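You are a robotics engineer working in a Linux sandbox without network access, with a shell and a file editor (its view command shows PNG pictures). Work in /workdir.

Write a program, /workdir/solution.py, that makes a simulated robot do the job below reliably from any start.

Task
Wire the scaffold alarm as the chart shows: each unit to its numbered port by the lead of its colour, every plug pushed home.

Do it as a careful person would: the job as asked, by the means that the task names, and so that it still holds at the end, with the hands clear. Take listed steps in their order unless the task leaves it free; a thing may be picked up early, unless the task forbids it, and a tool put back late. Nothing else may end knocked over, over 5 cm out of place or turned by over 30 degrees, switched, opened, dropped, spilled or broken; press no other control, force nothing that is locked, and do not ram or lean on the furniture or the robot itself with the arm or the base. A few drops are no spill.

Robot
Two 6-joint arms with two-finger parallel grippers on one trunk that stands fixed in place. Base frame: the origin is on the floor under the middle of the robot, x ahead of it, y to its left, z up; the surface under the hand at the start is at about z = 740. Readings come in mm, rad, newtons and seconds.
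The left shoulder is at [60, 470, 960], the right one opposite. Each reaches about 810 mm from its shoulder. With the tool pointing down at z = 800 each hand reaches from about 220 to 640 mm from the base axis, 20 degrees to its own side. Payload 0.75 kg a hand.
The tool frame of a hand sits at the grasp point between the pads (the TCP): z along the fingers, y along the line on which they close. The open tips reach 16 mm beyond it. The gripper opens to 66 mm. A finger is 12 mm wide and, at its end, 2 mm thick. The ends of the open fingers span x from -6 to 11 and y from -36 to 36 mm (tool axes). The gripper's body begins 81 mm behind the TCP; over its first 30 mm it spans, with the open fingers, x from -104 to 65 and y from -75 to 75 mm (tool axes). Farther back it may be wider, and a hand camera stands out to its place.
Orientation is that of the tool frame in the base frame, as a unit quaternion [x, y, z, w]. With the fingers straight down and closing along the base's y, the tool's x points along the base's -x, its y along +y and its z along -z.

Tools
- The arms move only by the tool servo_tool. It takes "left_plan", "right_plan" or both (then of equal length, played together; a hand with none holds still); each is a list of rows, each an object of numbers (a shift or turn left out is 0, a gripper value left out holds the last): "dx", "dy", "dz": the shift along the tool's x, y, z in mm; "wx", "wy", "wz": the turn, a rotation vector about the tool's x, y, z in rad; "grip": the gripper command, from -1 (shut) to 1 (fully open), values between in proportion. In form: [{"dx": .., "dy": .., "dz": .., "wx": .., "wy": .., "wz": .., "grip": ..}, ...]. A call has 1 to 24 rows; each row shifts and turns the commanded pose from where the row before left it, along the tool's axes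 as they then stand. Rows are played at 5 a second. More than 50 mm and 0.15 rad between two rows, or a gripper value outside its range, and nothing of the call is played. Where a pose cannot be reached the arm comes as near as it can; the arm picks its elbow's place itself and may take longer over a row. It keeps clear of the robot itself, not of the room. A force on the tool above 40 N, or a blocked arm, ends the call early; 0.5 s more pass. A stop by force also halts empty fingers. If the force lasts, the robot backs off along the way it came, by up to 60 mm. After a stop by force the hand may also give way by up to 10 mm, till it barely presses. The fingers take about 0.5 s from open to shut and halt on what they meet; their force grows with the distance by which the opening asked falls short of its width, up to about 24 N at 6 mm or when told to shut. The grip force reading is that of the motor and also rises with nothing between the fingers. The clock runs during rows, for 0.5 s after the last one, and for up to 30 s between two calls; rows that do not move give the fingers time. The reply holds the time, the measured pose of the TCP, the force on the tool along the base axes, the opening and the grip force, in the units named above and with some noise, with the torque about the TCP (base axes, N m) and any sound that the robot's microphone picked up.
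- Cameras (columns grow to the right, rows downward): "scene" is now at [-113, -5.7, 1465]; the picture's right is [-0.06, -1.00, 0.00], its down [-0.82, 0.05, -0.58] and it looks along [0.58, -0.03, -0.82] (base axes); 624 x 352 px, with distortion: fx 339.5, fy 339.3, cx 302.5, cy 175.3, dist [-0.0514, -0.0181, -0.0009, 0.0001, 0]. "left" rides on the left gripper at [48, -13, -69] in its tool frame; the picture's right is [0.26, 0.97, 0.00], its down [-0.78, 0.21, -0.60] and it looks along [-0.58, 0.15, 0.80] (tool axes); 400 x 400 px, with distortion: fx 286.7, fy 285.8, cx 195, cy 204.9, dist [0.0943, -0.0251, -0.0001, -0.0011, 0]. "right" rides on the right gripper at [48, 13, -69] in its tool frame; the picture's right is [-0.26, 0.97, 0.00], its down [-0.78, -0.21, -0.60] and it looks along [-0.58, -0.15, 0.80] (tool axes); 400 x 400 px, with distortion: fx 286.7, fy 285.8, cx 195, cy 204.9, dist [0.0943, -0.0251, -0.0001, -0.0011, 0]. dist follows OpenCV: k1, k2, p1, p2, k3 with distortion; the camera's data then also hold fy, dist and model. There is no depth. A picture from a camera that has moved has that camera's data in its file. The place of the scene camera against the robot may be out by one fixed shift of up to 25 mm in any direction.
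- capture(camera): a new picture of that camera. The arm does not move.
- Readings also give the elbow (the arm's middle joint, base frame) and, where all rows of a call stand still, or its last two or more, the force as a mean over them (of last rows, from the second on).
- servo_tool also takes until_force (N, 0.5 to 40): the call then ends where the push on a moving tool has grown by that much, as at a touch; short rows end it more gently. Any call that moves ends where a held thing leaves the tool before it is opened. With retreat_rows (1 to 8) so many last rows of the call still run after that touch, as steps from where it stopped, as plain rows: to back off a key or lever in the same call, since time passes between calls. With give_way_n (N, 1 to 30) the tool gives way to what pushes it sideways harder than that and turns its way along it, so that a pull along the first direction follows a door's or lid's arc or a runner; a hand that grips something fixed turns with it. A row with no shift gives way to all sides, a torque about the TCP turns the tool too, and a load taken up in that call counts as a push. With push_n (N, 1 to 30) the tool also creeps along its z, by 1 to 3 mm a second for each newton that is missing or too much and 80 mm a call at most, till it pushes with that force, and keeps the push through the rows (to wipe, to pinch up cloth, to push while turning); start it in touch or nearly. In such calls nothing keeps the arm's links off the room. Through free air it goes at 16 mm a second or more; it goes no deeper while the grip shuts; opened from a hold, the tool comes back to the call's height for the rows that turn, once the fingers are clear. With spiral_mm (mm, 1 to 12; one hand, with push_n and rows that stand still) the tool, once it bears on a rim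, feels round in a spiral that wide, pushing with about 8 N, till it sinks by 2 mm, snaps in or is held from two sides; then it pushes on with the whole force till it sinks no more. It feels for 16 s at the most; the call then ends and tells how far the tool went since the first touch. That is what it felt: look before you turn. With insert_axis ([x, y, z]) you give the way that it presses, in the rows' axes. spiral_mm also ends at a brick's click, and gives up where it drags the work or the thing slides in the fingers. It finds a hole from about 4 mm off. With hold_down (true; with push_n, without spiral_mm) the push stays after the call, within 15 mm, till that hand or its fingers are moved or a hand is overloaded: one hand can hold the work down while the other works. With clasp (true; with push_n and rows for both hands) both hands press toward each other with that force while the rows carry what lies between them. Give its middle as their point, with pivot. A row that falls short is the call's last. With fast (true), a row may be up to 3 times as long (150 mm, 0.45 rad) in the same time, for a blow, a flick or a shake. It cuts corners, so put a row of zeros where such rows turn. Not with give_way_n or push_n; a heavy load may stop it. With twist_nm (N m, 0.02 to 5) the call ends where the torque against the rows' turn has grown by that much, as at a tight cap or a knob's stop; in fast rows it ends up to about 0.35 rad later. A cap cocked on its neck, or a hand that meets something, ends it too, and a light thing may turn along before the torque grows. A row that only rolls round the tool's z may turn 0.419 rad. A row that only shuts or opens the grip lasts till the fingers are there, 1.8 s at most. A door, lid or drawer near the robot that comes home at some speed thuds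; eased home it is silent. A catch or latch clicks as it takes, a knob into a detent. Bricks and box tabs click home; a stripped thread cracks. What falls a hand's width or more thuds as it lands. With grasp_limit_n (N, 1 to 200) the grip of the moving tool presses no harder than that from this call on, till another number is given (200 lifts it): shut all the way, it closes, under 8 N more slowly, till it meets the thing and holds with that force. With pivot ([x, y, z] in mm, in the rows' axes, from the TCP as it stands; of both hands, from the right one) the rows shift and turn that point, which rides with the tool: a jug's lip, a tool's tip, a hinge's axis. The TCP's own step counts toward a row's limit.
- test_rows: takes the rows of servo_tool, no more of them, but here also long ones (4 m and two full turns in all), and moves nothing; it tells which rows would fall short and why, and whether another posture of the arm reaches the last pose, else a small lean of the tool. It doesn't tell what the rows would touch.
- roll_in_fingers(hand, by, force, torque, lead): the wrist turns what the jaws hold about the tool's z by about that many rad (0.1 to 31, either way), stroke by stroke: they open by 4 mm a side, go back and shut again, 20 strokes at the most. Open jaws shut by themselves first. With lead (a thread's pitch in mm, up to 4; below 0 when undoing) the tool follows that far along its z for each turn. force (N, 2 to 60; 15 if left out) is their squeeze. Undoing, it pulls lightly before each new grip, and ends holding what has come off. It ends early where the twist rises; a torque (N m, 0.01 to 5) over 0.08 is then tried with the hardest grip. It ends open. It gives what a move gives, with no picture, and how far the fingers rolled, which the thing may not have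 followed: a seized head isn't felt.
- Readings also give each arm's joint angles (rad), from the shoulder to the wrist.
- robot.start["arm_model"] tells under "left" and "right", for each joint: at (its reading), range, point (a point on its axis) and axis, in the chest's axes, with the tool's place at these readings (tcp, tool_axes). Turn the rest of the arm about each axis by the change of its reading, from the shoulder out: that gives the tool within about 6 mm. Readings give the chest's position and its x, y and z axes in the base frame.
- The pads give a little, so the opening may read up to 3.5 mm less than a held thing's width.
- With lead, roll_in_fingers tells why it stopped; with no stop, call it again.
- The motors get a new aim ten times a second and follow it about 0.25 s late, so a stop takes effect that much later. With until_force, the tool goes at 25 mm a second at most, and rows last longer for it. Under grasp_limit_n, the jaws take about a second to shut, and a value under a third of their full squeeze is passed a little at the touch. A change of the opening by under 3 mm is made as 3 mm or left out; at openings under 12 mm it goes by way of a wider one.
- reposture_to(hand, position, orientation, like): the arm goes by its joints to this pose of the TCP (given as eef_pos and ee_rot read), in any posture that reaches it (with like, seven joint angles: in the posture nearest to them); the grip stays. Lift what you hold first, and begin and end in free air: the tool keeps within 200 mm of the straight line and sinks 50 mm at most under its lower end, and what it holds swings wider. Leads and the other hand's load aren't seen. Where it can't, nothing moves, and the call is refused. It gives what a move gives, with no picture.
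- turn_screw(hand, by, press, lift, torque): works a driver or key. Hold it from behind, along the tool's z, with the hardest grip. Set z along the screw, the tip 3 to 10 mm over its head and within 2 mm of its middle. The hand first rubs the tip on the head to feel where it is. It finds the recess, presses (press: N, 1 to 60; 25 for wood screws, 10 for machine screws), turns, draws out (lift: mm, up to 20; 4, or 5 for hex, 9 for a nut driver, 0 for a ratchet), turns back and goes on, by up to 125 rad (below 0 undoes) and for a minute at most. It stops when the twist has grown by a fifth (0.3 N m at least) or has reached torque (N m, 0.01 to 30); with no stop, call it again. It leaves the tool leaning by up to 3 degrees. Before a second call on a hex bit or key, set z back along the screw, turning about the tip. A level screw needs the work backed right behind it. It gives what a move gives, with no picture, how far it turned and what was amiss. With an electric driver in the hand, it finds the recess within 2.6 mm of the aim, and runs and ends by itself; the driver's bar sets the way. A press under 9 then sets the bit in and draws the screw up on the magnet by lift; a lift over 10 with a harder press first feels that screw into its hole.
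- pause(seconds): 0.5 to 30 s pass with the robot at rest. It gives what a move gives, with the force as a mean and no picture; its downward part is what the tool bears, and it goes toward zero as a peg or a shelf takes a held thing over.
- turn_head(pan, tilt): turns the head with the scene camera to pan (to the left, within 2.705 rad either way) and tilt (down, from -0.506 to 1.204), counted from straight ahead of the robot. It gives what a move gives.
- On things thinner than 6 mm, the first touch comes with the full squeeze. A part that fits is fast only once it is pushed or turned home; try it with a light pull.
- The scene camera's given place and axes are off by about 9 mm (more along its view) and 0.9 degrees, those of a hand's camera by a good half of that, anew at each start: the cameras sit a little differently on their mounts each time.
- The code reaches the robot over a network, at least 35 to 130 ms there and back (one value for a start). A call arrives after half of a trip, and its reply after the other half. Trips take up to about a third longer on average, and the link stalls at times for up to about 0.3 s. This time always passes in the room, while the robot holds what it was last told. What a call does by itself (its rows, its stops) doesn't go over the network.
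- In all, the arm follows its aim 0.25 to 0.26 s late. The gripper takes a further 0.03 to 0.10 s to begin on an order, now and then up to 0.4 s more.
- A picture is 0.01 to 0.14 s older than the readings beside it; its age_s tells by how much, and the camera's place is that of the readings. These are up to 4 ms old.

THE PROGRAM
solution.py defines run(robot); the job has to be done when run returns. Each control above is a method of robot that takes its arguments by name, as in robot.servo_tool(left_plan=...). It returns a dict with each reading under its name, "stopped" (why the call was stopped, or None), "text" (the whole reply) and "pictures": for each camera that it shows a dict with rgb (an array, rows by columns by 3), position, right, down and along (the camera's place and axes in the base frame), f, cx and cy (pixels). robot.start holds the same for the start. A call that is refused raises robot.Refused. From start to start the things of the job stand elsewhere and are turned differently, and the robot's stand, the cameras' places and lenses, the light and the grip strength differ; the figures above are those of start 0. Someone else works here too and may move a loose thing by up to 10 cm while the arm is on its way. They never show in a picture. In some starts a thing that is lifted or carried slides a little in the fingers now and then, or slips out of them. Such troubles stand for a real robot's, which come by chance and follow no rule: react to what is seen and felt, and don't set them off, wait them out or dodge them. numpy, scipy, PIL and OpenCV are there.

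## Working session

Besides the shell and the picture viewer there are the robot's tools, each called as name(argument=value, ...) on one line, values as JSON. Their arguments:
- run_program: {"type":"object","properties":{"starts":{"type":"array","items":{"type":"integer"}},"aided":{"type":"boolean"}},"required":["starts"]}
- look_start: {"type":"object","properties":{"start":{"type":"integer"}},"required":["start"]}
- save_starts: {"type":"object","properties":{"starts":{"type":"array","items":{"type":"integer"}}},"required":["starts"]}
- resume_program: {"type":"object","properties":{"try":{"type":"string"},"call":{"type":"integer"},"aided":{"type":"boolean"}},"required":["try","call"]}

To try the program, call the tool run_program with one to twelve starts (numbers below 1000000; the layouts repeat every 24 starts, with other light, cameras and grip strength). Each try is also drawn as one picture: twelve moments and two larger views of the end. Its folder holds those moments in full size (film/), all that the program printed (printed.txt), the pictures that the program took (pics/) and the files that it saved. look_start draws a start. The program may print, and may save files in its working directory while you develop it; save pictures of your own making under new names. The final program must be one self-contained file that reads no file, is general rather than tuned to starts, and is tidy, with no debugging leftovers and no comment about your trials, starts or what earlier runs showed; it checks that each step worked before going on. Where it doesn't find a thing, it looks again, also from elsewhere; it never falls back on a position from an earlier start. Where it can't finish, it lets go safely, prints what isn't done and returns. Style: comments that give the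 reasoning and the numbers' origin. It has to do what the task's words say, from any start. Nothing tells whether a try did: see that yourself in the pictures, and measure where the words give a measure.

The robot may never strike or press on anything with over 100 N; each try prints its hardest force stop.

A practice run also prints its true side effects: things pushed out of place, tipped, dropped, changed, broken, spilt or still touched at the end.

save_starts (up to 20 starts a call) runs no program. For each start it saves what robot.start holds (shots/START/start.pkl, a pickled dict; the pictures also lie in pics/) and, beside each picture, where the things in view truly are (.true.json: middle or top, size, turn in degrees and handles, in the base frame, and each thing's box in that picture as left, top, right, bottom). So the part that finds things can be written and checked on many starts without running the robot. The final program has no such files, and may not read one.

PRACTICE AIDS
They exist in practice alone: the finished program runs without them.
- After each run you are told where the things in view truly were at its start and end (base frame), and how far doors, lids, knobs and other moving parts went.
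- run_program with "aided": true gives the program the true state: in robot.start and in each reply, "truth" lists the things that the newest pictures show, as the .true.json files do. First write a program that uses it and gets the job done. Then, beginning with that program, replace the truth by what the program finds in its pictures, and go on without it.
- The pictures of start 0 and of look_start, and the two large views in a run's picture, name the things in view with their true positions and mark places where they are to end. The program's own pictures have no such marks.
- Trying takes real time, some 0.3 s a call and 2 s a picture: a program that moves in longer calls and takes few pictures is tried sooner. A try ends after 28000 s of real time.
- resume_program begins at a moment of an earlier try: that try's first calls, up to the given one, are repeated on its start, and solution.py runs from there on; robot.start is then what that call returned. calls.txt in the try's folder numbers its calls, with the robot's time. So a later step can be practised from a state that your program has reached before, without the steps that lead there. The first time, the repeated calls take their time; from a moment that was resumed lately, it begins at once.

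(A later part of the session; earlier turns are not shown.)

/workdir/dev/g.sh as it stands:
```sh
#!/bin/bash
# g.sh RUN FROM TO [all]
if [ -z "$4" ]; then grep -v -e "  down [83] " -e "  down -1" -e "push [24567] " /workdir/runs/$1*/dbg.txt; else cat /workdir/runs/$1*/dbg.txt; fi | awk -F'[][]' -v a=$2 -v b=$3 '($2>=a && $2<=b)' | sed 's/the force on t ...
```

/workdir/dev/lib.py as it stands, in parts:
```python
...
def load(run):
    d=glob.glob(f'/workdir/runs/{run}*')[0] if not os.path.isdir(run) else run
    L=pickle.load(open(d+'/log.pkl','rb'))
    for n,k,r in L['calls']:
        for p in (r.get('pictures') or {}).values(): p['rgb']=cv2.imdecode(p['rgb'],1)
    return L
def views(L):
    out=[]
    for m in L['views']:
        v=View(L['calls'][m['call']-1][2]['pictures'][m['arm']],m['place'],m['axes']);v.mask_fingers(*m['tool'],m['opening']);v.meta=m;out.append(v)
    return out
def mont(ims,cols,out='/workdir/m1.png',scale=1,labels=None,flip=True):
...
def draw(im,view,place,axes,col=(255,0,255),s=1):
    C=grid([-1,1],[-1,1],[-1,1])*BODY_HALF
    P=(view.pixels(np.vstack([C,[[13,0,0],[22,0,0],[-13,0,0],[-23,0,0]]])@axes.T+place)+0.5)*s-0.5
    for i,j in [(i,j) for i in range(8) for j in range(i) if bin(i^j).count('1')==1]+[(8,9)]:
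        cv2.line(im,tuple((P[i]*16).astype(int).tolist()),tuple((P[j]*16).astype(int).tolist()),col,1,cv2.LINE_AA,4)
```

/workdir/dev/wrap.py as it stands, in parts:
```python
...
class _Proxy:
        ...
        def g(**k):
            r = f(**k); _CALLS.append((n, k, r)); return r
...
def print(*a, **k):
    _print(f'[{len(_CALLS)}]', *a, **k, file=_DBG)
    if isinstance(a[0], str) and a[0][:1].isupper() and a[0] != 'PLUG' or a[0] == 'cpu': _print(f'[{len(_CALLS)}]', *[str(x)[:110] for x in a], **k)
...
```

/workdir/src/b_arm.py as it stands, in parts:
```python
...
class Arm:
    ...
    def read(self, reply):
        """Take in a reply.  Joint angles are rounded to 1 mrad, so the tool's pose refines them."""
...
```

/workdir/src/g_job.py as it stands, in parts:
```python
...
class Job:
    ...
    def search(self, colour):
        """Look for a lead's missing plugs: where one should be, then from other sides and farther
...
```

```bash
cd /workdir && for r in 016_start163 016_start162; do echo == $r; cat runs/$r/printed.txt | cut -c1-160 | head -60; done
```

```text
== 016_start163
[387] Trying again: the green plug sits badly in the fingers
[570] Trying again: the green plug is no longer where it was
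[576] Trying again: the green plug is no longer where it was
[582] Trying again: the green plug is no longer where it was
[646] Trying again: the green plug is no longer where it was
[714] Not done: green into port 4
[714] cpu 98 pics 110
== 016_start162
[117] Trying again: the purple plug sits badly in the fingers
[486] Trying again: the fingers didn't close on the blue plug
[599] Trying again: no blue plug is to be seen
[616] Trying again: stopped in row 1 (right hand): the force on the tool passed its limit at 40 N (the readings are from after the
[653] Trying again: the fingers didn't close on the blue plug
[700] Trying again: stopped in row 5 (right hand): the force on the tool passed its limit at 40 N (the readings are from after the
[785] Trying again: stopped in row 5 (right hand): the force on the tool passed its limit at 40 N (the readings are from after the
[786] Letting go where the hand is: stopped in row 5 (right hand): the force on the tool passed its limit at 40 N (the readings are from after the
[790] Trying again: the yellow plug can't be taken where it lies
[790] Trying again: the yellow plug can't be taken where it lies
[790] Trying again: the yellow plug can't be taken where it lies
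[790] Trying again: the yellow plug can't be taken where it lies
[790] Trying again: the yellow plug can't be taken where it lies
[902] Trying again: no blue plug is to be seen
[905] Trying again: the yellow plug is no longer where it was
[907] Trying again: the yellow plug can't be taken where it lies
[907] Trying again: the yellow plug can't be taken where it lies
[907] Trying again: the yellow plug can't be taken where it lies
[907] Trying again: the yellow plug can't be taken where it lies
[907] Trying again: the yellow plug can't be taken where it lies
[919] Not done: blue into port 5, yellow into port 6
[919] cpu 116 pics 191
```

```bash
cd /workdir && dev/g.sh 016_start162 600 790 all
```

```text
[601]    search blue [-233.7    4.1   -1.6] 0.62 [([-237.0, 5.0], -87, 0.81)]
[601] PLUG blue port 5 [-237.    5.    6.] -87 0.81 right cost 4.39 ytr [-87.  20. -32.]
[604]    seen [-236.7    4.4    6.7] -89 0.8 [-0.04 -0.    1.  ]
[607]    above 17 [ 0.3 -0.3 18.2]
[608]    down 8 [ 0.5 -0.2  7.7] 0
[609]    down 3 [ 0.8 -0.7  2.5] 1
[610]    down -1 [ 0.9 -0.7 -0.3] 2
[611]    down -4 [ 0.9 -0.4 -0.5] 6
[612]    width 14.4
[616] Trying again: stopped in row 1 (right hand): 40N
[622]    search blue [-130.  190.    0.] 0.62 []
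[624]    search blue [-180.  180.    0.] 0.62 []
[626]    search blue [-60. 180.   0.] 0.62 []
[628]    search blue [-130.   190.     1.6] 0.62 []
[631]    search blue [-130.   190.    -1.6] 0.62 []
[634]    search blue [-180.   180.     1.6] 0.62 []
[637]    search blue [-180.   180.    -1.6] 0.62 [([-242.0, 5.0], -93, 0.77)]
[637] PLUG blue port 5 [-242.    5.    7.] -93 0.77 right cost 4.37 ytr [-93.  20. -32.]
[641]    seen [-241.8    3.6    6.3] -93 0.75 [-0. -0.  1.]
[644]    above 17 [-0.9 -0.8 18.1]
[645]    down 8 [-0.8 -0.4  8. ] 0
[646]    down 3 [-0.8 -0.4  2.3] 0
[647]    down -1 [-1.3 -0.3 -0. ] 2
[648]    down -4 [-1.3  0.  -0.3] 8
[649]    width 14.8
[653]    width 0.0 F [-4. -7.  5.]
[653] Trying again: the fingers didn't close on the blue plug
[655] PLUG yellow GATE [-212. -409.    6.] -92 0.99 right cost 1.43 ytr [-92.  28. -16.]
[657]    seen [-211.5 -413.     6.7] -92 0.82 [-0.02 -0.03  1.  ]
[660]    above 17 [-2.1  0.6 16.6]
[661]    down 8 [-1.2  0.5  7.9] -1
[662]    down 3 [-1.7  0.6  2.2] 0
[663]    down -1 [-1.7  0.7  0.1] 10
[664]    down -4 [-1.5  1.2 -0.1] 24
[666]    width 12.0 F [ 0. -2.  3.]
[669]    held 12.0 pin [ 1.2 -0.   1.4] pitch 2 0.78 grip [-6.1  0.   5.2]
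[672]    near (0, 0) [-2.1  0.3  0.4]
[673]    push 2 0 [1.5 0.7 0.2] [0. 0. 0.]  
[674]    push 4 3 [ 2.9 -0.1 -0.9] [-3.  1. -1.]  
[675]    push 5 7 [ 5.1  0.3 -1.2] [-5. -0. -3.]  
[676]    push 6 12 [ 5.5  0.1 -1.2] [-9.  2. -4.]  
[677]    push 7 18 [ 6.6  0.1 -1.2] [-19.  -1.  -4.]  
[678]    push 8 24 [ 7.3  0.2 -1.1] [-27.  -2.  -5.]  
[678]    jammed [ 26. -30.]
[686]    held 11.8 pin [ 0.  -0.4 -1.1] pitch -4 0.83 grip [-6.4  0.4  4.6]
[689]    near (0, 0) [-3.1 -0.1 -0.3]
[690]    push 2 0 [-0.  -0.4 -0.4] [-0. -0.  0.]  
[691]    push 4 3 [ 3.   0.1 -0.3] [-2.  0.  0.]  
[692]    push 5 7 [ 4.9  0.2 -0.1] [-3. -1.  2.]  
[693]    push 6 12 [ 6.  -0.  -0.3] [-8.  0. -2.]  
[694]    push 7 18 [ 7.  -0.1 -0.6] [-16.   1.  -1.]  
[695]    push 8 24 [ 7.5 -0.2 -0.4] [-24.   0.  -3.]  
[696]    push 9 30 [ 8.3 -0.  -0.4] [-30.   1.  -2.]  
[697]    push 9 38 [9.9 0.  0.6] [5. 2. 2.]  stopped in row 1 (right hand): 40N
[698]    push 9 46 [10.7  0.3  1.1] [2. 2. 3.]  stopped in row 1 (right hand): 40N
[698]    jammed [ 30. -24.]
[700] Trying again: stopped in row 5 (right hand): 40N
[702]    put down [-119. -287.    9.]
[706]    search yellow [-118.6 -287.4   -1.6] 0.62 [([-117.0, -289.0], -37, 0.86)]
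[709]    search yellow [-219.9  -83.     1.6] 0.62 [([-117.0, -289.0], -37, 0.86), ([-228.0, -14.0], 53, 0.74)]
[709] PLUG yellow GATE [-117. -289.    6.] -37 0.86 right cost 0.83 ytr [-37.  32.   0.]
[712]    seen [-117.2 -287.8    6.8] -34 0.79 [-0.05 -0.02  1.  ]
[715]    above 17 [ 0.7 -2.3 16.5]
[716]    down 8 [0.7 2.  8. ] 1
[717]    down 3 [0.1 0.5 3.2] -1
[718]    down -1 [0.5 0.  0.7] 0
[719]    down -4 [0.7 0.6 0.1] 14
[721]    width 11.8 F [ 1.  1. -0.]
[723]    held 11.8 pin [ 0.7  0.1 -0. ] pitch 0 0.78 grip [-5.5 -0.1  2.6]
[726]    near (0, 0) [-3.1  0.4 -0.7]
[727]    push 2 0 [ 0.8  0.1 -0. ] [-3. -1. -1.]  
[728]    push 4 3 [ 3.1  0.5 -0.2] [-7.  2. -2.]  
[729]    push 5 7 [ 4.5  0.4 -0.2] [-10.   1.  -3.]  
[730]    push 6 12 [ 6.4  0.5 -0.2] [-10.   2.  -3.]  
[731]    push 7 18 [ 9.   0.3 -0.4] [-17.  -4.  -3.] snap 
[732]    push 9.0 15 [ 9.   0.1 -0.5] [-19.  -1.  -1.]  
[732]    home [ 36. -24.]
[737]    search yellow [-228.4  -89.8    1.6] 0.62 [([-217.0, -59.0], 101, 0.8)]
[737] PLUG yellow port 6 [-217.  -59.    7.] 101 0.8 right cost 1.05 ytr [101.  24.  16.]
[739]    seen [-217.3  -61.3    7.3] 101 0.81 [-0.07  0.    1.  ]
[742]    above 17 [-1.4  0.3 16.9]
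[743]    down 8 [ 0.5 -0.9  8.6] 0
[744]    down 3 [ 0.3 -0.5  2.9] 0
[745]    down -1 [ 0.2 -0.7  0.3] 5
[746]    down -4 [ 0.1 -1.2  0.2] 13
[748]    width 12.0 F [-1.  0.  0.]
[751]    held 11.8 pin [ 2.6 -0.3  4.1] pitch 4 0.81 grip [-4.5  0.3  3.6]
[754]    near (0, 0) [-1.2 -1.  -0.9]
[755]    push 2 0 [ 2.4  0.7 -1.3] [-1. -0. -1.]  
[756]    push 4 3 [ 4.3 -0.9 -1.9] [-2.  3. -1.]  
[757]    push 5 7 [ 5.3 -0.7 -1.7] [-6.  1. -4.]  
[758]    push 6 12 [ 7.1 -0.6 -1.8] [-13.  -0.  -4.]  
[759]    push 7 18 [ 7.8 -0.9 -2.1] [-16.   3.  -4.]  
[760]    push 8 24 [ 8.5 -0.9 -2. ] [-23.   2.  -6.]  
[760]    jammed [21. -6.]
[768]    held 11.8 pin [-0.1 -0.1 -1.3] pitch -4 0.8 grip [-4.7  0.4  2.9]
[771]    near (0, 0) [-1.7  1.8 -0.7]
[774]    near (0, 0) [-1.9  0.3 -0.4]
[775]    push 2 0 [ 1.8 -0.2  0.1] [ 1.  0. -0.]  
[776]    push 4 3 [ 4.3 -0.7 -0.2] [-3. -0. -0.]  
[777]    push 5 7 [ 5.7 -1.1 -0. ] [-5.  0. -2.]  
[778]    push 6 12 [ 6.8 -0.8 -0.4] [-14.  -1.  -1.]  
[779]    push 7 18 [ 6.9 -0.9 -0.6] [-19.  -1.  -3.]  
[780]    push 8 24 [ 7.8 -0.9 -0.7] [-22.   6.  -2.]  
[781]    push 9 30 [ 8.3 -0.8 -0.9] [-30.   1.  -2.]  
[782]    push 9 38 [ 8.4 -0.8 -0.6] [5. 7. 2.]  stopped in row 1 (right hand): 40N
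[783]    push 9 46 [ 9.8 -0.6 -0.7] [-33.   8.  -4.]  
[783]    jammed [25. -6.]
[785] Trying again: stopped in row 5 (right hand): 40N
[786] Letting go where the hand is: stopped in row 5 (right hand): 40N
[790]    search yellow [-19.8 -54.1   0. ] 0.62 [([-3.0, -65.0], 14, 0.71)]
[790] Trying again: the yellow plug can't be taken where it lies
[790] Trying again: the yellow plug can't be taken where it lies
[790] Trying again: the yellow plug can't be taken where it lies
[790] Trying again: the yellow plug can't be taken where it lies
[790] Trying again: the yellow plug can't be taken where it lies
```

```bash
cd /workdir && cat dev/lib.py; cat dev/t12.py; cat dev/t7.py
```

```text
import glob,pickle,numpy as np,time,sys,os
np.set_printoptions(precision=2,suppress=True,linewidth=170)
exec(''.join(open(f).read() for f in sorted(glob.glob('/workdir/src/*.py'))))
def load(run):
    d=glob.glob(f'/workdir/runs/{run}*')[0] if not os.path.isdir(run) else run
    L=pickle.load(open(d+'/log.pkl','rb'))
    for n,k,r in L['calls']:
        for p in (r.get('pictures') or {}).values(): p['rgb']=cv2.imdecode(p['rgb'],1)
    return L
def views(L):
    out=[]
    for m in L['views']:
        v=View(L['calls'][m['call']-1][2]['pictures'][m['arm']],m['place'],m['axes']);v.mask_fingers(*m['tool'],m['opening']);v.meta=m;out.append(v)
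    return out
def mont(ims,cols,out='/workdir/m1.png',scale=1,labels=None,flip=True):
    R=[]
    for i,im in enumerate(ims):
        im=np.clip(im,0,255).astype(np.uint8)
        if im.ndim==2: im=np.dstack([im]*3)
        im=im[...,::-1].copy()
        if flip: im=im[::-1,::-1].copy()
        if scale!=1: im=cv2.resize(im,None,fx=scale,fy=scale,interpolation=cv2.INTER_CUBIC if scale>1 else cv2.INTER_AREA)
        if labels is not None: cv2.putText(im,str(labels[i]),(2,12),0,0.45,(0,255,255),1)
        R.append(im)
    H=max(i.shape[0] for i in R);W=max(i.shape[1] for i in R)
    M=np.zeros(((len(R)+cols-1)//cols*H,cols*W,3),np.uint8)
    for k,i in enumerate(R): M[k//cols*H:k//cols*H+i.shape[0],k%cols*W:k%cols*W+i.shape[1]]=i
    cv2.imwrite(out,M)
def draw(im,view,place,axes,col=(255,0,255),s=1):
    C=grid([-1,1],[-1,1],[-1,1])*BODY_HALF
    P=(view.pixels(np.vstack([C,[[13,0,0],[22,0,0],[-13,0,0],[-23,0,0]]])@axes.T+place)+0.5)*s-0.5
    for i,j in [(i,j) for i in range(8) for j in range(i) if bin(i^j).count('1')==1]+[(8,9)]:
        cv2.line(im,tuple((P[i]*16).astype(int).tolist()),tuple((P[j]*16).astype(int).tolist()),col,1,cv2.LINE_AA,4)
exec(open('dev/lib.py').read())
import re
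def heldviews(run):
    L=load(run);V=views(L);txt=open(glob.glob(f'runs/{run}*')[0]+'/printed.txt').read()
    ev=[]
    for line in txt.splitlines():
        m=re.match(r'\[(\d+)\] PLUG (\w+) ([A-Z]+|port \d)',line)
        if m: col,sock=m[2],m[3]
        m=re.match(r'\[(\d+)\] +down -1.5 \[(.*?)\]',line)
        if m: dz=float(m[2].split()[2])
        m=re.match(r'\[(\d+)\] +width .* held \[(.*?)\] \[(.*?)\]',line)
        if m: ev.append((int(m[1]),col,sock,np.array(m[2].split(),float),np.array(m[3].split(),float),dz))
    out=[]
    for v in V:
        if v.meta['opening']<14:
            e=[e for e in ev if e[0]<v.meta['call']][-1];v.held=e;out.append(v)
    return out
if __name__=='__main__':
    H=heldviews('011');ims=[];lab=[]
    for v in H:
        if v.meta['call']==v.held[0]+1:
            c,col,sock,p,a,dz=v.held;a=a/np.linalg.norm(a);A=np.column_stack([a,Y,np.cross(a,Y)]);P,R=v.meta['tool']
            im=cv2.resize(np.clip(v.rgb,0,255).astype(np.uint8),None,fx=3,fy=3,interpolation=cv2.INTER_CUBIC)
            im=(255*(im/255.)**0.7).astype(np.uint8)
            draw(im,v,P+R@p+dz*Z,R@A,(0,255,255),3);ims.append(im[240:720,400:760]);lab.append(f'{c} {dz}')
    mont(ims[:18],6,scale=0.8,labels=lab)
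exec(open('dev/lib.py').read())
L=pickle.load(open(glob.glob(f'/workdir/runs/{sys.argv[1]}*')[0]+'/log.pkl','rb'));arm=sys.argv[2]
for i in eval(sys.argv[3]):
    n,k,r=L['calls'][i-1]
    if n in('capture','test_rows'): print(i,n);continue
    print(i,round(r['t'],1),np.array(r[arm+'_eef_pos']),'F',np.array(r[arm+'_contact_force']).round(),r[arm+'_gripper_width'],r[arm+'_finger_force'],np.array(r[arm+'_joint angles'])[[0,1,3,4,5,6]] if len(sys.argv)>4 else '',(r['stopped'] or '')[:16],r.get('heard') or '')
```

```bash
cd /workdir && cat > dev/t26.py <<'E'
# held views with overlay: t26.py RUN 'calls'
exec(open('dev/lib.py').read())
L=load(sys.argv[1]);V=views(L);want=eval(sys.argv[2]);ims=[];lab=[]
for v in V:
    m=v.meta
    if 'held' in m and m['call'] in want:
        P,R=m['tool'];c,p,a=m['held']
        im=cv2.resize(np.clip(v.rgb,0,255).astype(np.uint8),None,fx=3,fy=3,interpolation=cv2.INTER_CUBIC)
        im=(255*(im/255.)**0.7).astype(np.uint8)
        raw=im.copy()
        draw(im,v,P+R@p,R@a,(0,255,255),3);ims+=[raw[200:800,380:780],im[200:800,380:780]];lab+=[f"{c} {m['call']}",'']
mont(ims,min(len(ims),6),scale=0.65,labels=lab)
E
python3 dev/t26.py 016_start162 '[669,686,723,751,768]'; python3 dev/t7.py 016_start162 right 'list(range(673,680))+list(range(690,702))'
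```

```text
673 1159.7 [ 413.1 -429.8  784. ] F [-6. -2.  4.] 12.0 32.3   
674 1160.5 [ 414.5 -430.2  783.2] F [-9. -1.  3.] 12.0 32.8   
675 1161.2 [ 416.9 -430.1  782.8] F [-11.  -3.   1.] 11.8 32.7   
676 1162.0 [ 417.3 -430.   782.9] F [-15.  -1.  -0.] 11.8 33.1   
677 1162.7 [ 418.4 -429.9  782.9] F [-25.  -4.   0.] 11.8 32.9   
678 1163.5 [ 419.2 -429.8  782.9] F [-33.  -5.  -1.] 11.8 33.0   
679 1164.4 [ 419.1 -430.   782.9] F [-0.  4. -0.] 11.8 33.0   
690 1181.3 [ 413.1 -434.   784.4] F [-6. -3.  3.] 11.8 33.2   
691 1182.2 [ 416.1 -433.2  784.5] F [-8. -2.  3.] 11.8 33.4   
692 1182.9 [ 418.2 -433.3  784.5] F [-10.  -3.   4.] 11.8 32.5   
693 1183.7 [ 419.  -433.4  784.4] F [-14.  -2.   0.] 11.8 32.8   
694 1184.4 [ 420.1 -433.3  784.2] F [-23.  -2.   1.] 11.8 32.9   
695 1185.2 [ 420.6 -433.2  784.3] F [-30.  -2.  -0.] 11.8 32.6   
696 1185.9 [ 421.4 -433.   784.2] F [-37.  -2.   0.] 11.8 33.0   
697 1186.9 [ 423.2 -432.9  785.1] F [-2. -0.  4.] 11.8 33.0  stopped in row 1 
698 1188.0 [ 423.8 -432.8  785.6] F [-4. -1.  5.] 11.8 32.8  stopped in row 1 
699 1188.9 [ 423.7 -432.8  785.6] F [-7. -1. -1.] 11.8 32.9   
700 1190.4 [ 421.5 -433.9  786.5] F [-3. -1. -2.] 12.0 33.7  stopped in row 5 
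701 1195.3 [ 321.5 -390.7  774.1] F [-5. -2.  4.] 12.0 33.0   
```

View /workdir/m1.png

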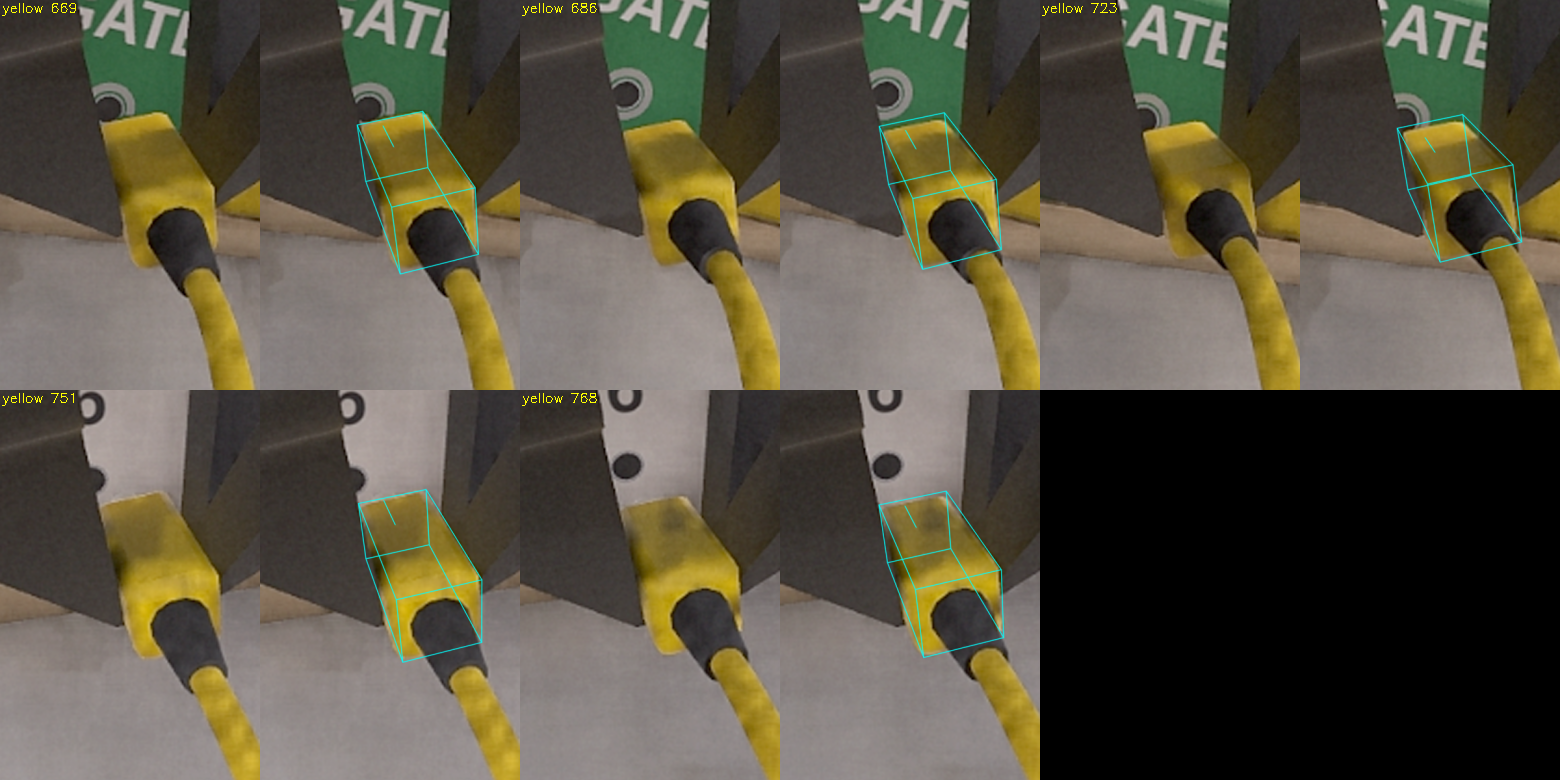

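```bash
cd /workdir && cat > dev/t27.py <<'E'
# push statistics
import re,glob,sys,numpy as np
def nums(s): return [float(x) for x in re.findall(r'-?\d+\.?\d*',s)]
for d in sorted(glob.glob(f'runs/{sys.argv[1]}*')):
    print(d)
    for line in open(d+'/dbg.txt'):
        n=line.split(']')[0][1:]
        if 'PLUG' in line: m=re.search(r'PLUG (\w+) ([A-Z]+|port \d).*(left|right) cost',line);who=f'{m[1][:3]} {m[2][:7]:7s} {m[3][0]}'
        if '  held' in line: pitch=int(re.search(r'pitch (-?\d+)',line)[1]);g=nums(line.split('grip')[1]);P=[]
        if '  push' in line:
            b=re.findall(r'\[(.*?)\]',line);P.append((nums(line.split('push')[1])[1],nums(b[1]),nums(b[2]),'snap' in line))
        m=re.search(r'  (home|jammed|missed) \[(.*)\]',line)
        if m and m[1]!='missed':
            Q=P[:-1] if m[1]=='home' else P
            k=[p for p in Q if p[0]==12] or [Q[-1]]
            k=k[0];l=Q[-1]
            print(f'{n:>4} {who} t,r {nums(m[2])[0]:3.0f} {nums(m[2])[1]:4.0f} pit {pitch:3d} g {g[0]:5.1f} {g[2]:4.1f} {m[1][:4]} {l[0]:3.0f} d',' '.join(f'{p[1][0]:.1f}' for p in Q[1:]),'| yz',k[1][1:],'F',k[2][1:])
E
python3 dev/t27.py 016
```

```text
runs/016_start145
  71 pur port 7  r t,r  24   12 pit   1 g  -0.4  5.1 home  18 d 3.4 4.2 6.2 9.2 | yz [-0.0, -0.4] F [8.0, -3.0]
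 109 pur CAMERA  r t,r  25   -6 pit   0 g  -1.3  2.7 home  18 d 1.7 2.9 4.7 8.1 | yz [0.2, 0.9] F [-2.0, -1.0]
 135 ora port 2  l t,r  21    0 pit  -1 g  -2.3  2.4 home  18 d 2.8 3.5 4.7 8.7 | yz [0.1, -0.2] F [0.0, -0.0]
 161 ora BEACON  l t,r  36   18 pit   1 g  -4.6  2.8 jamm  18 d 2.1 3.7 4.6 5.6 | yz [-0.8, -0.1] F [1.0, 2.0]
 179 ora BEACON  l t,r  36   18 pit   0 g  -4.6  2.7 home  24 d 2.4 3.6 5.1 7.5 9.5 | yz [-0.6, 0.0] F [-1.0, 1.0]
 204 bla port 8  r t,r  17   12 pit  13 g   1.3  4.1 jamm  18 d 2.0 2.2 2.7 3.4 | yz [0.2, -1.5] F [-4.0, 0.0]
 222 bla port 8  r t,r  17   12 pit   0 g   1.2  4.5 home  24 d 1.9 3.4 4.1 6.5 8.5 | yz [-0.1, -0.1] F [3.0, 0.0]
 249 bla LAMP    r t,r  20  -12 pit   1 g  -1.9  2.4 home  24 d 2.6 3.9 4.7 6.6 9.6 | yz [-0.4, 0.5] F [2.0, 3.0]
 278 red BATTERY l t,r  23   24 pit   1 g  -2.8  2.2 home  24 d 3.8 4.9 6.3 8.0 9.9 | yz [-0.4, -0.2] F [-0.0, -1.0]
 304 red port 1  l t,r  22    0 pit  -2 g   1.2  3.4 home  18 d 2.6 3.5 5.6 7.4 | yz [-0.2, -0.4] F [-1.0, -2.0]
 331 gre MOTION  r t,r  24    0 pit   0 g  -2.0  2.7 home  24 d 2.6 4.0 5.0 7.1 9.1 | yz [0.0, 0.5] F [-4.0, 2.0]
 358 gre port 4  l t,r  19  -12 pit   1 g  -3.4  4.0 jamm  24 d 3.2 4.7 5.6 6.9 8.7 | yz [0.2, -0.7] F [-1.0, -1.0]
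 389 blu port 5  l t,r  32  -12 pit   0 g  -1.7  2.1 home  24 d 2.8 3.3 4.8 6.7 9.5 | yz [-0.0, -0.0] F [-2.0, 1.0]
 417 blu KEYPAD  l t,r  24    6 pit   0 g  -3.7  2.0 home  24 d 3.2 3.6 4.8 6.1 9.7 | yz [-0.0, -0.4] F [1.0, 2.0]
 446 yel GATE    r t,r  20   -6 pit   1 g  -1.9  2.7 home  24 d 2.8 3.9 5.2 6.2 9.6 | yz [-0.1, 0.3] F [-1.0, 0.0]
 474 yel port 6  r t,r  25   18 pit   0 g  -1.0  4.0 home  18 d 2.3 3.7 5.0 8.3 | yz [0.2, 0.0] F [-3.0, -0.0]
 503 whi SIREN   l t,r  22   18 pit   2 g  -4.3  1.9 home  24 d 2.5 3.1 4.6 5.2 9.1 | yz [-0.7, -0.4] F [0.0, 3.0]
 531 whi port 3  l t,r  24   -6 pit   0 g  -2.2  1.7 home  18 d 3.0 4.2 4.9 8.5 | yz [0.1, -0.2] F [-0.0, 2.0]
 598 gre port 4  l t,r  30   -6 pit  -2 g   2.8  2.7 home  24 d 3.0 3.4 4.7 5.9 10.1 | yz [0.3, -0.6] F [-2.0, 0.0]
runs/016_start146
  70 ora BEACON  l t,r  19    6 pit   0 g  -2.9  3.2 home  12 d 2.9 4.3 8.3 | yz [0.3, 0.9] F [-1.0, -5.0]
  98 ora port 2  l t,r  25    0 pit   0 g  -0.8  6.4 home  24 d 2.9 4.1 5.7 8.0 9.9 | yz [0.3, 0.1] F [-10.0, 1.0]
 132 whi port 3  l t,r  20   -6 pit   0 g   2.0  2.6 home  12 d 1.0 2.8 5.2 | yz [-0.5, 2.4] F [-5.0, -3.0]
 160 whi SIREN   l t,r  28   12 pit   0 g  -1.1  4.4 jamm  18 d 1.8 2.7 3.7 4.8 | yz [0.0, 0.0] F [4.0, 1.0]
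 178 whi SIREN   l t,r  27   12 pit   1 g  -0.8  4.2 home  24 d 1.6 2.7 3.6 4.3 8.3 | yz [-0.2, 0.3] F [1.0, 3.0]
 205 pur port 7  r t,r  21   -6 pit  -1 g  -1.2  2.8 home  24 d 1.1 2.9 4.5 7.5 9.2 | yz [0.2, -0.1] F [0.0, 1.0]
 231 pur CAMERA  r t,r  33  -18 pit  -1 g  -1.7  2.5 home  18 d 2.6 4.1 6.7 8.7 | yz [0.5, 0.4] F [2.0, -0.0]
 259 red port 1  l t,r  21    0 pit  -1 g   1.6  4.5 home  18 d 2.6 3.2 5.6 8.5 | yz [0.1, -0.1] F [4.0, -0.0]
 295 red BATTERY l t,r  23   18 pit   2 g  -1.1  3.5 home  18 d 2.0 3.1 4.1 7.9 | yz [0.4, 0.2] F [-3.0, -2.0]
 324 bla LAMP    r t,r  25  -30 pit  -1 g  -2.0  3.0 home  18 d 2.4 3.5 4.4 8.4 | yz [0.5, -0.3] F [2.0, -2.0]
 352 bla port 8  r t,r  19   -6 pit   1 g  -2.5  4.2 home  18 d 3.5 4.1 5.9 9.6 | yz [-0.1, -0.2] F [1.0, -3.0]
 378 blu port 5  l t,r  25  -24 pit  -1 g   0.6  5.0 home  12 d 2.7 3.7 6.8 | yz [-0.7, 0.8] F [-9.0, -2.0]
 403 blu KEYPAD  l t,r  25    6 pit   0 g   0.1  3.8 jamm  18 d 1.8 3.2 3.8 6.4 | yz [-0.2, 0.4] F [-3.0, 3.0]
 430 blu KEYPAD  l t,r  25    6 pit   0 g  -0.0  4.0 home  24 d 1.5 3.0 3.9 6.7 8.7 | yz [0.4, 0.7] F [-0.0, 1.0]
 460 gre port 4  r t,r  21    0 pit  -1 g  -1.8  4.3 home  18 d 3.2 4.7 6.1 10.1 | yz [-0.1, -1.1] F [2.0, -2.0]
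 486 gre MOTION  r t,r  26  -12 pit  -1 g  -2.2  3.0 jamm  24 d 2.1 3.1 3.9 5.4 8.1 | yz [0.2, -0.3] F [2.0, 1.0]
 505 gre MOTION  r t,r  27  -12 pit  -2 g  -2.3  3.0 home  30 d 1.8 3.0 4.4 5.3 8.0 9.7 | yz [-0.3, -0.5] F [-0.0, 1.0]
 530 yel port 6  r t,r  21    0 pit  -1 g  -0.6  4.0 home  24 d 2.6 4.1 4.9 8.1 9.8 | yz [0.0, -0.6] F [-5.0, 1.0]
 558 yel GATE    r t,r  28  -24 pit   1 g  -2.2  3.0 home  24 d 2.4 3.3 4.4 7.3 8.9 | yz [0.5, 0.3] F [0.0, -1.0]
runs/016_start150
  73 pur port 7  r t,r  19    0 pit   1 g  -2.3  3.7 home  24 d 2.3 4.5 5.4 6.2 10.3 | yz [-0.6, -1.3] F [3.0, -3.0]
 100 pur CAMERA  r t,r  36  -18 pit   0 g  -1.3  2.1 home  18 d 2.4 3.4 5.0 8.0 | yz [0.6, 0.9] F [1.0, -1.0]
 125 ora port 2  l t,r  24   -6 pit   0 g   0.4  4.0 home  18 d 2.2 3.8 7.0 9.9 | yz [0.4, 0.2] F [-2.0, -2.0]
 152 ora BEACON  l t,r  19    6 pit   1 g  -2.4  2.9 home  18 d 3.7 4.3 5.4 9.4 | yz [0.0, 0.9] F [6.0, 3.0]
 179 blu port 5  l t,r  25  -30 pit  -1 g   2.0  3.3 home  18 d 3.0 4.5 4.9 9.9 | yz [0.1, 0.4] F [-1.0, -0.0]
 205 blu KEYPAD  l t,r  22    6 pit   3 g  -2.8  6.4 jamm  18 d 2.6 3.4 5.1 6.4 | yz [0.3, -0.7] F [-6.0, -0.0]
 223 blu KEYPAD  l t,r  22    6 pit   0 g  -2.7  6.3 home  24 d 2.4 4.2 5.2 6.6 10.3 | yz [0.5, -0.6] F [3.0, 1.0]
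 251 red port 1  l t,r  25    0 pit  -1 g   0.2  3.2 jamm  18 d 2.9 3.9 5.2 6.2 | yz [0.3, -0.2] F [4.0, 0.0]
 269 red port 1  l t,r  25    0 pit  -1 g  -0.1  3.3 home  24 d 2.5 3.4 4.9 6.3 9.6 | yz [0.4, -0.2] F [4.0, 0.0]
 298 red BATTERY l t,r  23   18 pit   1 g  -2.4  2.8 home  24 d 2.4 3.8 5.1 5.6 9.7 | yz [0.6, -0.1] F [3.0, 2.0]
 326 bla LAMP    r t,r  26  -30 pit  -2 g  -4.9  1.8 home  18 d 1.9 3.9 5.1 8.3 | yz [0.3, -0.3] F [-2.0, -3.0]
 358 bla port 8  r t,r  27   -6 pit  -3 g  -1.0  3.6 home  24 d 3.3 4.3 5.8 6.5 10.2 | yz [-0.5, -0.3] F [-1.0, 0.0]
 383 gre port 4  r t,r  25    6 pit  -1 g  -2.0  3.8 jamm  24 d 2.8 3.7 4.8 6.5 8.0 | yz [0.1, -1.1] F [-4.0, 1.0]
 433 gre MOTION  r t,r  24  -12 pit   0 g  -3.5  2.6 home  18 d 2.5 3.9 5.6 8.1 | yz [-0.1, -0.7] F [-2.0, 2.0]
 459 yel port 6  r t,r  21    0 pit  -1 g  -2.6  3.0 home  24 d 2.3 3.6 4.9 7.0 9.9 | yz [-0.4, -1.2] F [4.0, 0.0]
 488 yel GATE    r t,r  27  -24 pit   1 g  -2.1  2.7 home  24 d 3.3 4.2 6.6 7.5 9.7 | yz [0.4, -0.2] F [-1.0, 1.0]
 517 whi SIREN   l t,r  23   12 pit   1 g  -1.9  2.8 home  24 d 3.1 4.2 4.8 6.0 9.8 | yz [0.7, 0.7] F [-4.0, 1.0]
 545 whi port 3  l t,r  23  -12 pit  -2 g   1.8  2.6 home  24 d 1.9 2.7 4.2 6.4 8.9 | yz [-0.1, -0.1] F [4.0, 0.0]
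 662 gre port 4  r t,r  19    6 pit   1 g   2.3  2.8 jamm  24 d 1.9 3.8 4.2 4.8 5.4 | yz [0.0, -0.3] F [0.0, -1.0]
 709 gre port 4  r t,r  22    6 pit  -1 g  -4.1  1.3 jamm  24 d 1.4 1.9 2.7 3.9 4.2 | yz [0.0, -0.8] F [-4.0, -1.0]
 766 gre port 4  r t,r  32    6 pit  -3 g   3.7  6.1 jamm  24 d 3.5 4.0 5.2 6.8 8.6 | yz [-0.4, -0.9] F [-2.0, 1.0]
 797 gre port 4  r t,r  21    6 pit   0 g  -1.9  2.9 home  24 d 0.6 3.7 4.4 6.8 9.6 | yz [-0.4, -1.0] F [-3.0, 2.0]
runs/016_start162
  72 ora port 2  l t,r  21  -12 pit  -1 g  -0.6  2.8 home  24 d 1.9 3.0 3.7 4.6 8.5 | yz [0.6, -0.0] F [-1.0, 3.0]
 100 ora BEACON  l t,r  28    6 pit   0 g  -2.1  5.9 home  18 d 2.6 3.5 4.9 8.7 | yz [0.5, 0.3] F [0.0, 2.0]
 148 pur CAMERA  r t,r  32  -24 pit   0 g  -3.2  2.7 home  18 d 3.2 4.3 5.5 8.0 | yz [0.3, -0.8] F [0.0, -2.0]
 174 pur port 7  r t,r  32  -12 pit  -7 g  -6.0  1.8 jamm  18 d 3.7 5.2 6.8 9.5 | yz [-0.4, -0.4] F [2.0, -3.0]
 193 pur port 7  r t,r  32  -12 pit  -1 g  -5.9  1.7 home  30 d 4.5 5.4 6.4 7.0 9.1 10.9 | yz [0.5, 0.3] F [-0.0, 1.0]
 220 red BATTERY l t,r  23   18 pit   1 g  -1.3  3.4 home  18 d 3.6 4.8 5.6 9.0 | yz [0.6, 0.6] F [-0.0, 1.0]
 247 red port 1  l t,r  21    0 pit  -1 g   0.0  3.0 home  24 d 2.0 3.7 4.7 7.3 9.5 | yz [0.5, -1.0] F [3.0, 1.0]
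 275 bla LAMP    r t,r  24   30 pit   0 g  -3.0  2.9 home  24 d 2.6 4.7 5.1 7.2 9.5 | yz [-1.0, -1.2] F [1.0, -1.0]
 304 bla port 8  r t,r  23   -6 pit   2 g   0.9  5.5 home  24 d 4.1 4.8 6.5 7.6 10.6 | yz [-0.9, -1.1] F [-1.0, -0.0]
 331 gre port 4  r t,r  24    0 pit   0 g  -2.4  4.5 jamm  24 d 3.7 4.3 5.8 6.4 7.1 | yz [-0.8, 0.0] F [-1.0, -2.0]
 349 gre port 4  r t,r  29    0 pit  -5 g  -2.8  4.1 home  24 d 4.0 4.5 6.7 8.3 10.7 | yz [-0.7, -0.8] F [1.0, -1.0]
 378 gre MOTION  r t,r  24  -18 pit   0 g  -1.2  3.0 home  24 d 2.8 4.2 5.4 7.0 10.0 | yz [-0.1, -1.0] F [3.0, -0.0]
 411 whi port 3  l t,r  20  -18 pit   0 g   0.2  2.2 home  12 d 2.3 3.4 6.7 | yz [0.4, 0.8] F [-3.0, -0.0]
 436 whi SIREN   l t,r  23   12 pit   1 g  -2.0  8.0 home  18 d 3.7 4.4 5.8 9.4 | yz [0.5, -0.3] F [-3.0, -2.0]
 461 blu KEYPAD  l t,r  20    0 pit   0 g  -1.5  3.2 home  24 d 1.8 3.2 4.3 5.5 8.6 | yz [0.8, -0.2] F [-0.0, 1.0]
 678 yel GATE    r t,r  26  -30 pit   2 g  -6.1  5.2 jamm  24 d 2.9 5.1 5.5 6.6 7.3 | yz [0.1, -1.2] F [2.0, -4.0]
 698 yel GATE    r t,r  30  -24 pit  -4 g  -6.4  4.6 jamm  46 d 3.0 4.9 6.0 7.0 7.5 8.3 9.9 10.7 | yz [-0.0, -0.3] F [0.0, -2.0]
 732 yel GATE    r t,r  36  -24 pit   0 g  -5.5  2.6 home  18 d 3.1 4.5 6.4 9.0 | yz [0.5, -0.2] F [2.0, -3.0]
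 760 yel port 6  r t,r  21   -6 pit   4 g  -4.5  3.6 jamm  24 d 4.3 5.3 7.1 7.8 8.5 | yz [-0.6, -1.8] F [-0.0, -4.0]
 783 yel port 6  r t,r  25   -6 pit  -4 g  -4.7  2.9 jamm  46 d 4.3 5.7 6.8 6.9 7.8 8.3 8.4 9.8 | yz [-0.8, -0.4] F [-1.0, -1.0]
runs/016_start163
  71 pur port 7  r t,r  22   18 pit  -1 g  -0.1  8.2 home  24 d 0.8 1.8 2.9 3.6 8.7 | yz [0.6, -1.5] F [-2.0, -0.0]
  97 pur CAMERA  r t,r  24   -6 pit   0 g  -1.5  3.5 home  18 d 2.8 4.0 5.9 9.1 | yz [-0.5, -0.5] F [0.0, -1.0]
 121 ora port 2  l t,r  25    0 pit  -1 g  -2.0  3.0 jamm  18 d 2.5 4.1 4.7 7.4 | yz [0.3, -0.3] F [-0.0, 1.0]
 138 ora port 2  l t,r  25    0 pit   0 g  -2.2  3.0 home  18 d 3.4 4.0 5.3 8.3 | yz [0.2, -0.3] F [2.0, 2.0]
 172 ora BEACON  l t,r  40   18 pit   0 g   0.2  2.7 jamm  18 d 2.1 3.5 4.5 5.7 | yz [0.4, 1.1] F [-1.0, -1.0]
 190 ora BEACON  l t,r  40   18 pit   0 g   0.2  2.7 home  24 d 2.7 3.1 5.0 5.7 8.4 | yz [0.3, 1.1] F [-4.0, -0.0]
 216 blu port 5  l t,r  20  -18 pit   1 g  -1.5  1.2 home  24 d 2.6 4.2 5.2 7.4 9.4 | yz [0.4, -1.1] F [1.0, -1.0]
 243 blu KEYPAD  l t,r  21    6 pit   3 g  -2.5  5.9 home  24 d 2.5 4.2 5.4 8.1 10.4 | yz [0.0, -0.4] F [-1.0, 0.0]
 271 red BATTERY l t,r  24   24 pit   0 g  -1.8  1.7 home  18 d 3.0 3.9 4.6 7.9 | yz [0.3, 0.2] F [-1.0, 2.0]
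 297 red port 1  l t,r  21    0 pit  -1 g  -0.5  5.6 home  18 d 2.3 3.4 5.3 8.9 | yz [0.7, -0.5] F [2.0, 1.0]
 324 bla port 8  r t,r  25    6 pit   0 g   2.5  3.4 home  24 d 1.7 2.8 3.6 6.1 7.9 | yz [-0.1, -0.2] F [-1.0, 2.0]
 351 bla LAMP    r t,r  20  -18 pit   0 g  -0.8  2.6 home  24 d 2.2 3.2 4.4 6.0 8.5 | yz [-0.5, 0.7] F [-2.0, 2.0]
 418 gre MOTION  r t,r  27   -6 pit  -3 g  -0.2  4.2 home  24 d 2.7 3.4 5.1 6.7 9.0 | yz [-0.4, -0.1] F [3.0, 1.0]
 614 yel GATE    r t,r  19   -6 pit   0 g  -1.4  2.8 home  18 d 2.6 3.9 5.5 8.2 | yz [-0.5, 1.1] F [1.0, -2.0]
 640 yel port 6  r t,r  25   18 pit   0 g   1.4  3.6 home  18 d 2.9 3.2 4.1 7.6 | yz [-0.1, -0.6] F [1.0, 0.0]
 672 whi SIREN   l t,r  24   18 pit   0 g  -3.6  3.1 home  24 d 3.1 4.0 5.5 7.1 10.3 | yz [0.7, -0.2] F [1.0, -1.0]
 699 whi port 3  l t,r  25    0 pit   0 g  -0.9  2.3 home  12 d 2.8 4.0 7.3 | yz [0.5, 0.7] F [-1.0, -2.0]
runs/016_start166
  73 ora port 2  l t,r  21    6 pit   0 g  -1.0  2.8 home  24 d 2.6 4.0 5.1 6.3 9.9 | yz [0.4, -1.1] F [0.0, -1.0]
 111 pur CAMERA  r t,r  21   -6 pit   0 g  -1.7  2.7 home  24 d 2.1 3.4 4.1 5.2 9.3 | yz [1.0, -0.3] F [-4.0, 0.0]
 139 pur port 7  l t,r  19   -6 pit   1 g  -6.2  2.8 jamm  24 d 3.3 4.4 6.4 7.7 9.1 | yz [0.8, 0.0] F [-6.0, 0.0]
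 194 red port 1  l t,r  31   12 pit   1 g   0.4  5.5 jamm  24 d 2.4 4.4 5.6 6.6 7.0 | yz [0.0, 0.9] F [-2.0, -1.0]
 214 red port 1  l t,r  35   12 pit  -4 g  -0.3  5.4 jamm  46 d 4.3 4.9 6.1 6.7 7.3 8.2 10.1 15.0 | yz [0.3, 1.5] F [1.0, 2.0]
 244 bla LAMP    r t,r  20  -12 pit   0 g  -4.3  2.0 home  18 d 2.6 4.0 5.7 8.5 | yz [0.9, -0.4] F [3.0, -1.0]
 272 bla port 8  r t,r  20    6 pit   0 g   0.4  3.4 home  18 d 2.4 4.6 5.6 8.9 | yz [0.1, -0.5] F [2.0, -2.0]
```

```bash
cd /workdir && dev/g.sh 016_start166 166 222 all; python3 dev/t26.py 016_start166 'range(175,215)'
```

```text
[167]    near (0, 0) [ 2.  -2.1  7.5]
[170]    near (0, 0) [ 2.  -5.5  8.2]
[173]    near (0, 0) [ 0.2 -2.1  5.2]
[174]    push 2 0 [ 2.  -3.3  5.4] [-5.  2.  2.]  
[175]    push 4 3 [ 2.1 -3.7  4.5] [-12.   4.   4.]  
[176]    push 5 7 [ 2.2 -3.6  4.4] [-17.   4.   5.]  
[176]    missed [32. 12.]
[179]    held 11.7 pin [0.  0.  0.4] pitch 1 0.79 grip [ 0.4 -0.4  5.5]
[182]    near (0, 2) [ 0.6 -1.3  6.9]
[185]    near (0, 2) [-1.1 -1.6  3.9]
[188]    near (0, 2) [-1.8 -0.3  3.3]
[189]    push 2 0 [ 1.9 -1.2  2.4] [-0.  1.  1.]  
[190]    push 4 3 [ 2.4 -0.7  1.8] [-5.  1.  1.]  
[191]    push 5 7 [4.4 0.2 1.4] [-5. -1. -2.]  
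[192]    push 6 12 [5.6 0.  0.9] [-11.  -2.  -1.]  
[193]    push 7 18 [6.6 0.4 0.9] [-19.   2.  -0.]  
[194]    push 8 24 [7.  0.6 0.9] [-26.   3.  -2.]  
[194]    jammed [31. 12.]
[202]    held 11.7 pin [ 0.3  0.  -1.3] pitch -4 0.78 grip [-0.3 -0.4  5.4]
[205]    near (0, 2) [-2.  -1.   2.1]
[206]    push 2 0 [1.  0.6 1.2] [ 1. -1.  1.]  
[207]    push 4 3 [4.3 0.  1.8] [-3. -0.  3.]  
[208]    push 5 7 [4.9 0.1 1.8] [-6. -2.  1.]  
[209]    push 6 12 [6.1 0.3 1.5] [-12.   1.   2.]  
[210]    push 7 18 [6.7 0.2 1.4] [-19.  -0.   2.]  
[211]    push 8 24 [7.3 0.5 1.3] [-25.   1.   1.]  
[212]    push 9 30 [8.2 0.1 1.8] [ 4. -9.  2.]  stopped in row 1 (left hand): 40N
[213]    push 9 38 [10.1  0.7  2.6] [-33.  -0.  -3.]  
[214]    push 9 46 [15.  -0.8  4.4] [ 4. -9.  2.]  stopped in row 1 (left hand): 40N
[214]    jammed [35. 12.]
[217]    held 11.7 pin [-8.2 -0.1 -5. ] pitch -7 0.8 grip [ 6.8 -0.3  8.7]
[217] Trying again: the red plug sits badly in the fingers
[219]    put down [-130.  124.    8.]
[221] PLUG black LAMP [-110. -361.    7.] -105 0.96 right cost 0.43 ytr [-105.   20.    0.]
```

View /workdir/m1.png

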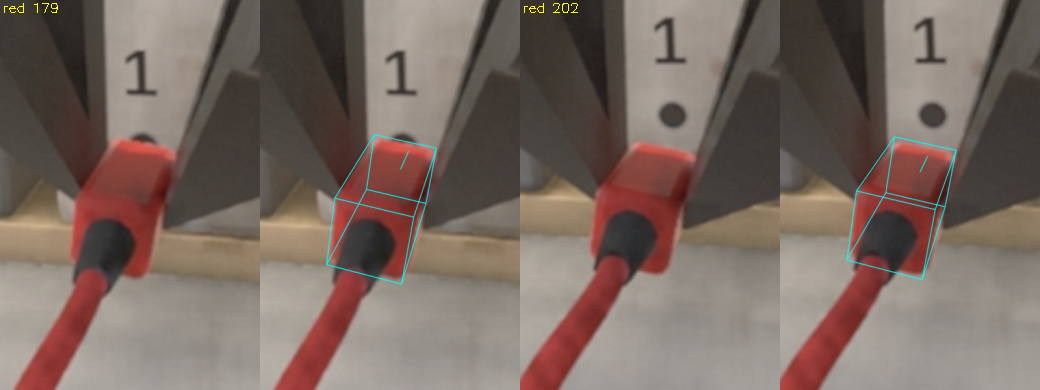

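```bash
cd /workdir && python3 - <<'E'
import json,glob
f=sorted(glob.glob('shots/3/pics/*scene*.true.json')+glob.glob('shots/3/*scene*.true.json'))
print(f)
j=json.load(open(f[0]))
print(json.dumps(j)[:1500])
E
cat runs/015_start112/printed.txt | head -5; sed -n 195,204p runs/016_start166/calls.txt | cut -c1-100
```

```text
['shots/3/pics/000_scene.true.json']
{"time_s": 0.0, "things": [{"name": "red lead", "centre": [403.0, 246.0, 743.0], "corners": [[402.0, 85.0, 746.0], [402.0, 85.0, 746.0], [403.0, 407.0, 746.0], [403.0, 407.0, 746.0]], "top_z": 747.0, "box": [139, 243, 256, 258]}, {"name": "red plug", "centre": [403.0, 427.0, 746.0], "size": [13.0, 13.0, 46.0], "yaw": -45.0, "tilt": 90, "foot_top_z": [740.0, 753.0], "box": [122, 250, 139, 257]}, {"name": "red plug", "centre": [402.0, 64.0, 746.0], "size": [13.0, 13.0, 46.0], "yaw": -42.0, "tilt": 90, "foot_top_z": [740.0, 753.0], "box": [256, 242, 272, 248]}, {"name": "white lead", "centre": [287.0, 301.0, 743.0], "corners": [[282.0, 462.0, 746.0], [292.0, 141.0, 746.0], [292.0, 141.0, 746.0], [282.0, 462.0, 746.0]], "top_z": 747.0, "box": [103, 281, 232, 302]}, {"name": "white plug", "centre": [281.0, 483.0, 746.0], "size": [13.0, 13.0, 46.0], "yaw": -43.0, "tilt": 90, "foot_top_z": [740.0, 753.0], "box": [85, 293, 104, 302]}, {"name": "white plug", "centre": [293.0, 120.0, 746.0], "size": [13.0, 13.0, 46.0], "yaw": -46.0, "tilt": 90, "foot_top_z": [740.0, 753.0], "box": [232, 279, 251, 288]}, {"name": "orange lead", "centre": [452.0, 331.0, 743.0], "corners": [[427.0, 172.0, 746.0], [427.0, 172.0, 746.0], [477.0, 490.0, 746.0], [477.0, 490.0, 746.0]], "top_z": 747.0, "box": [118, 229, 224, 246]}, {"name": "orange plug", "centre": [480.0, 510.0, 746.0], "size": [13.0, 13.0, 46.0], "yaw": -54.0, "tilt": 90, "foot_top_z":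 [740.0, 753.0], "box": [103, 230, 118, 235]}, {"name": "
[42] Giving up: test over
[43] Not done: red into BATTERY, white into SIREN, white into port 3, blue into KEYPAD, blue into port 5, yellow in
[43] cpu 4 pics 9
195 320.4 s servo_tool
196 322.4 s servo_tool
197 324.3 s servo_tool
198 324.4 s capture
199 328.1 s servo_tool
200 328.3 s capture
201 332.7 s servo_tool
202 332.8 s capture
203 334.6 s servo_tool
204 335.9 s servo_tool
```

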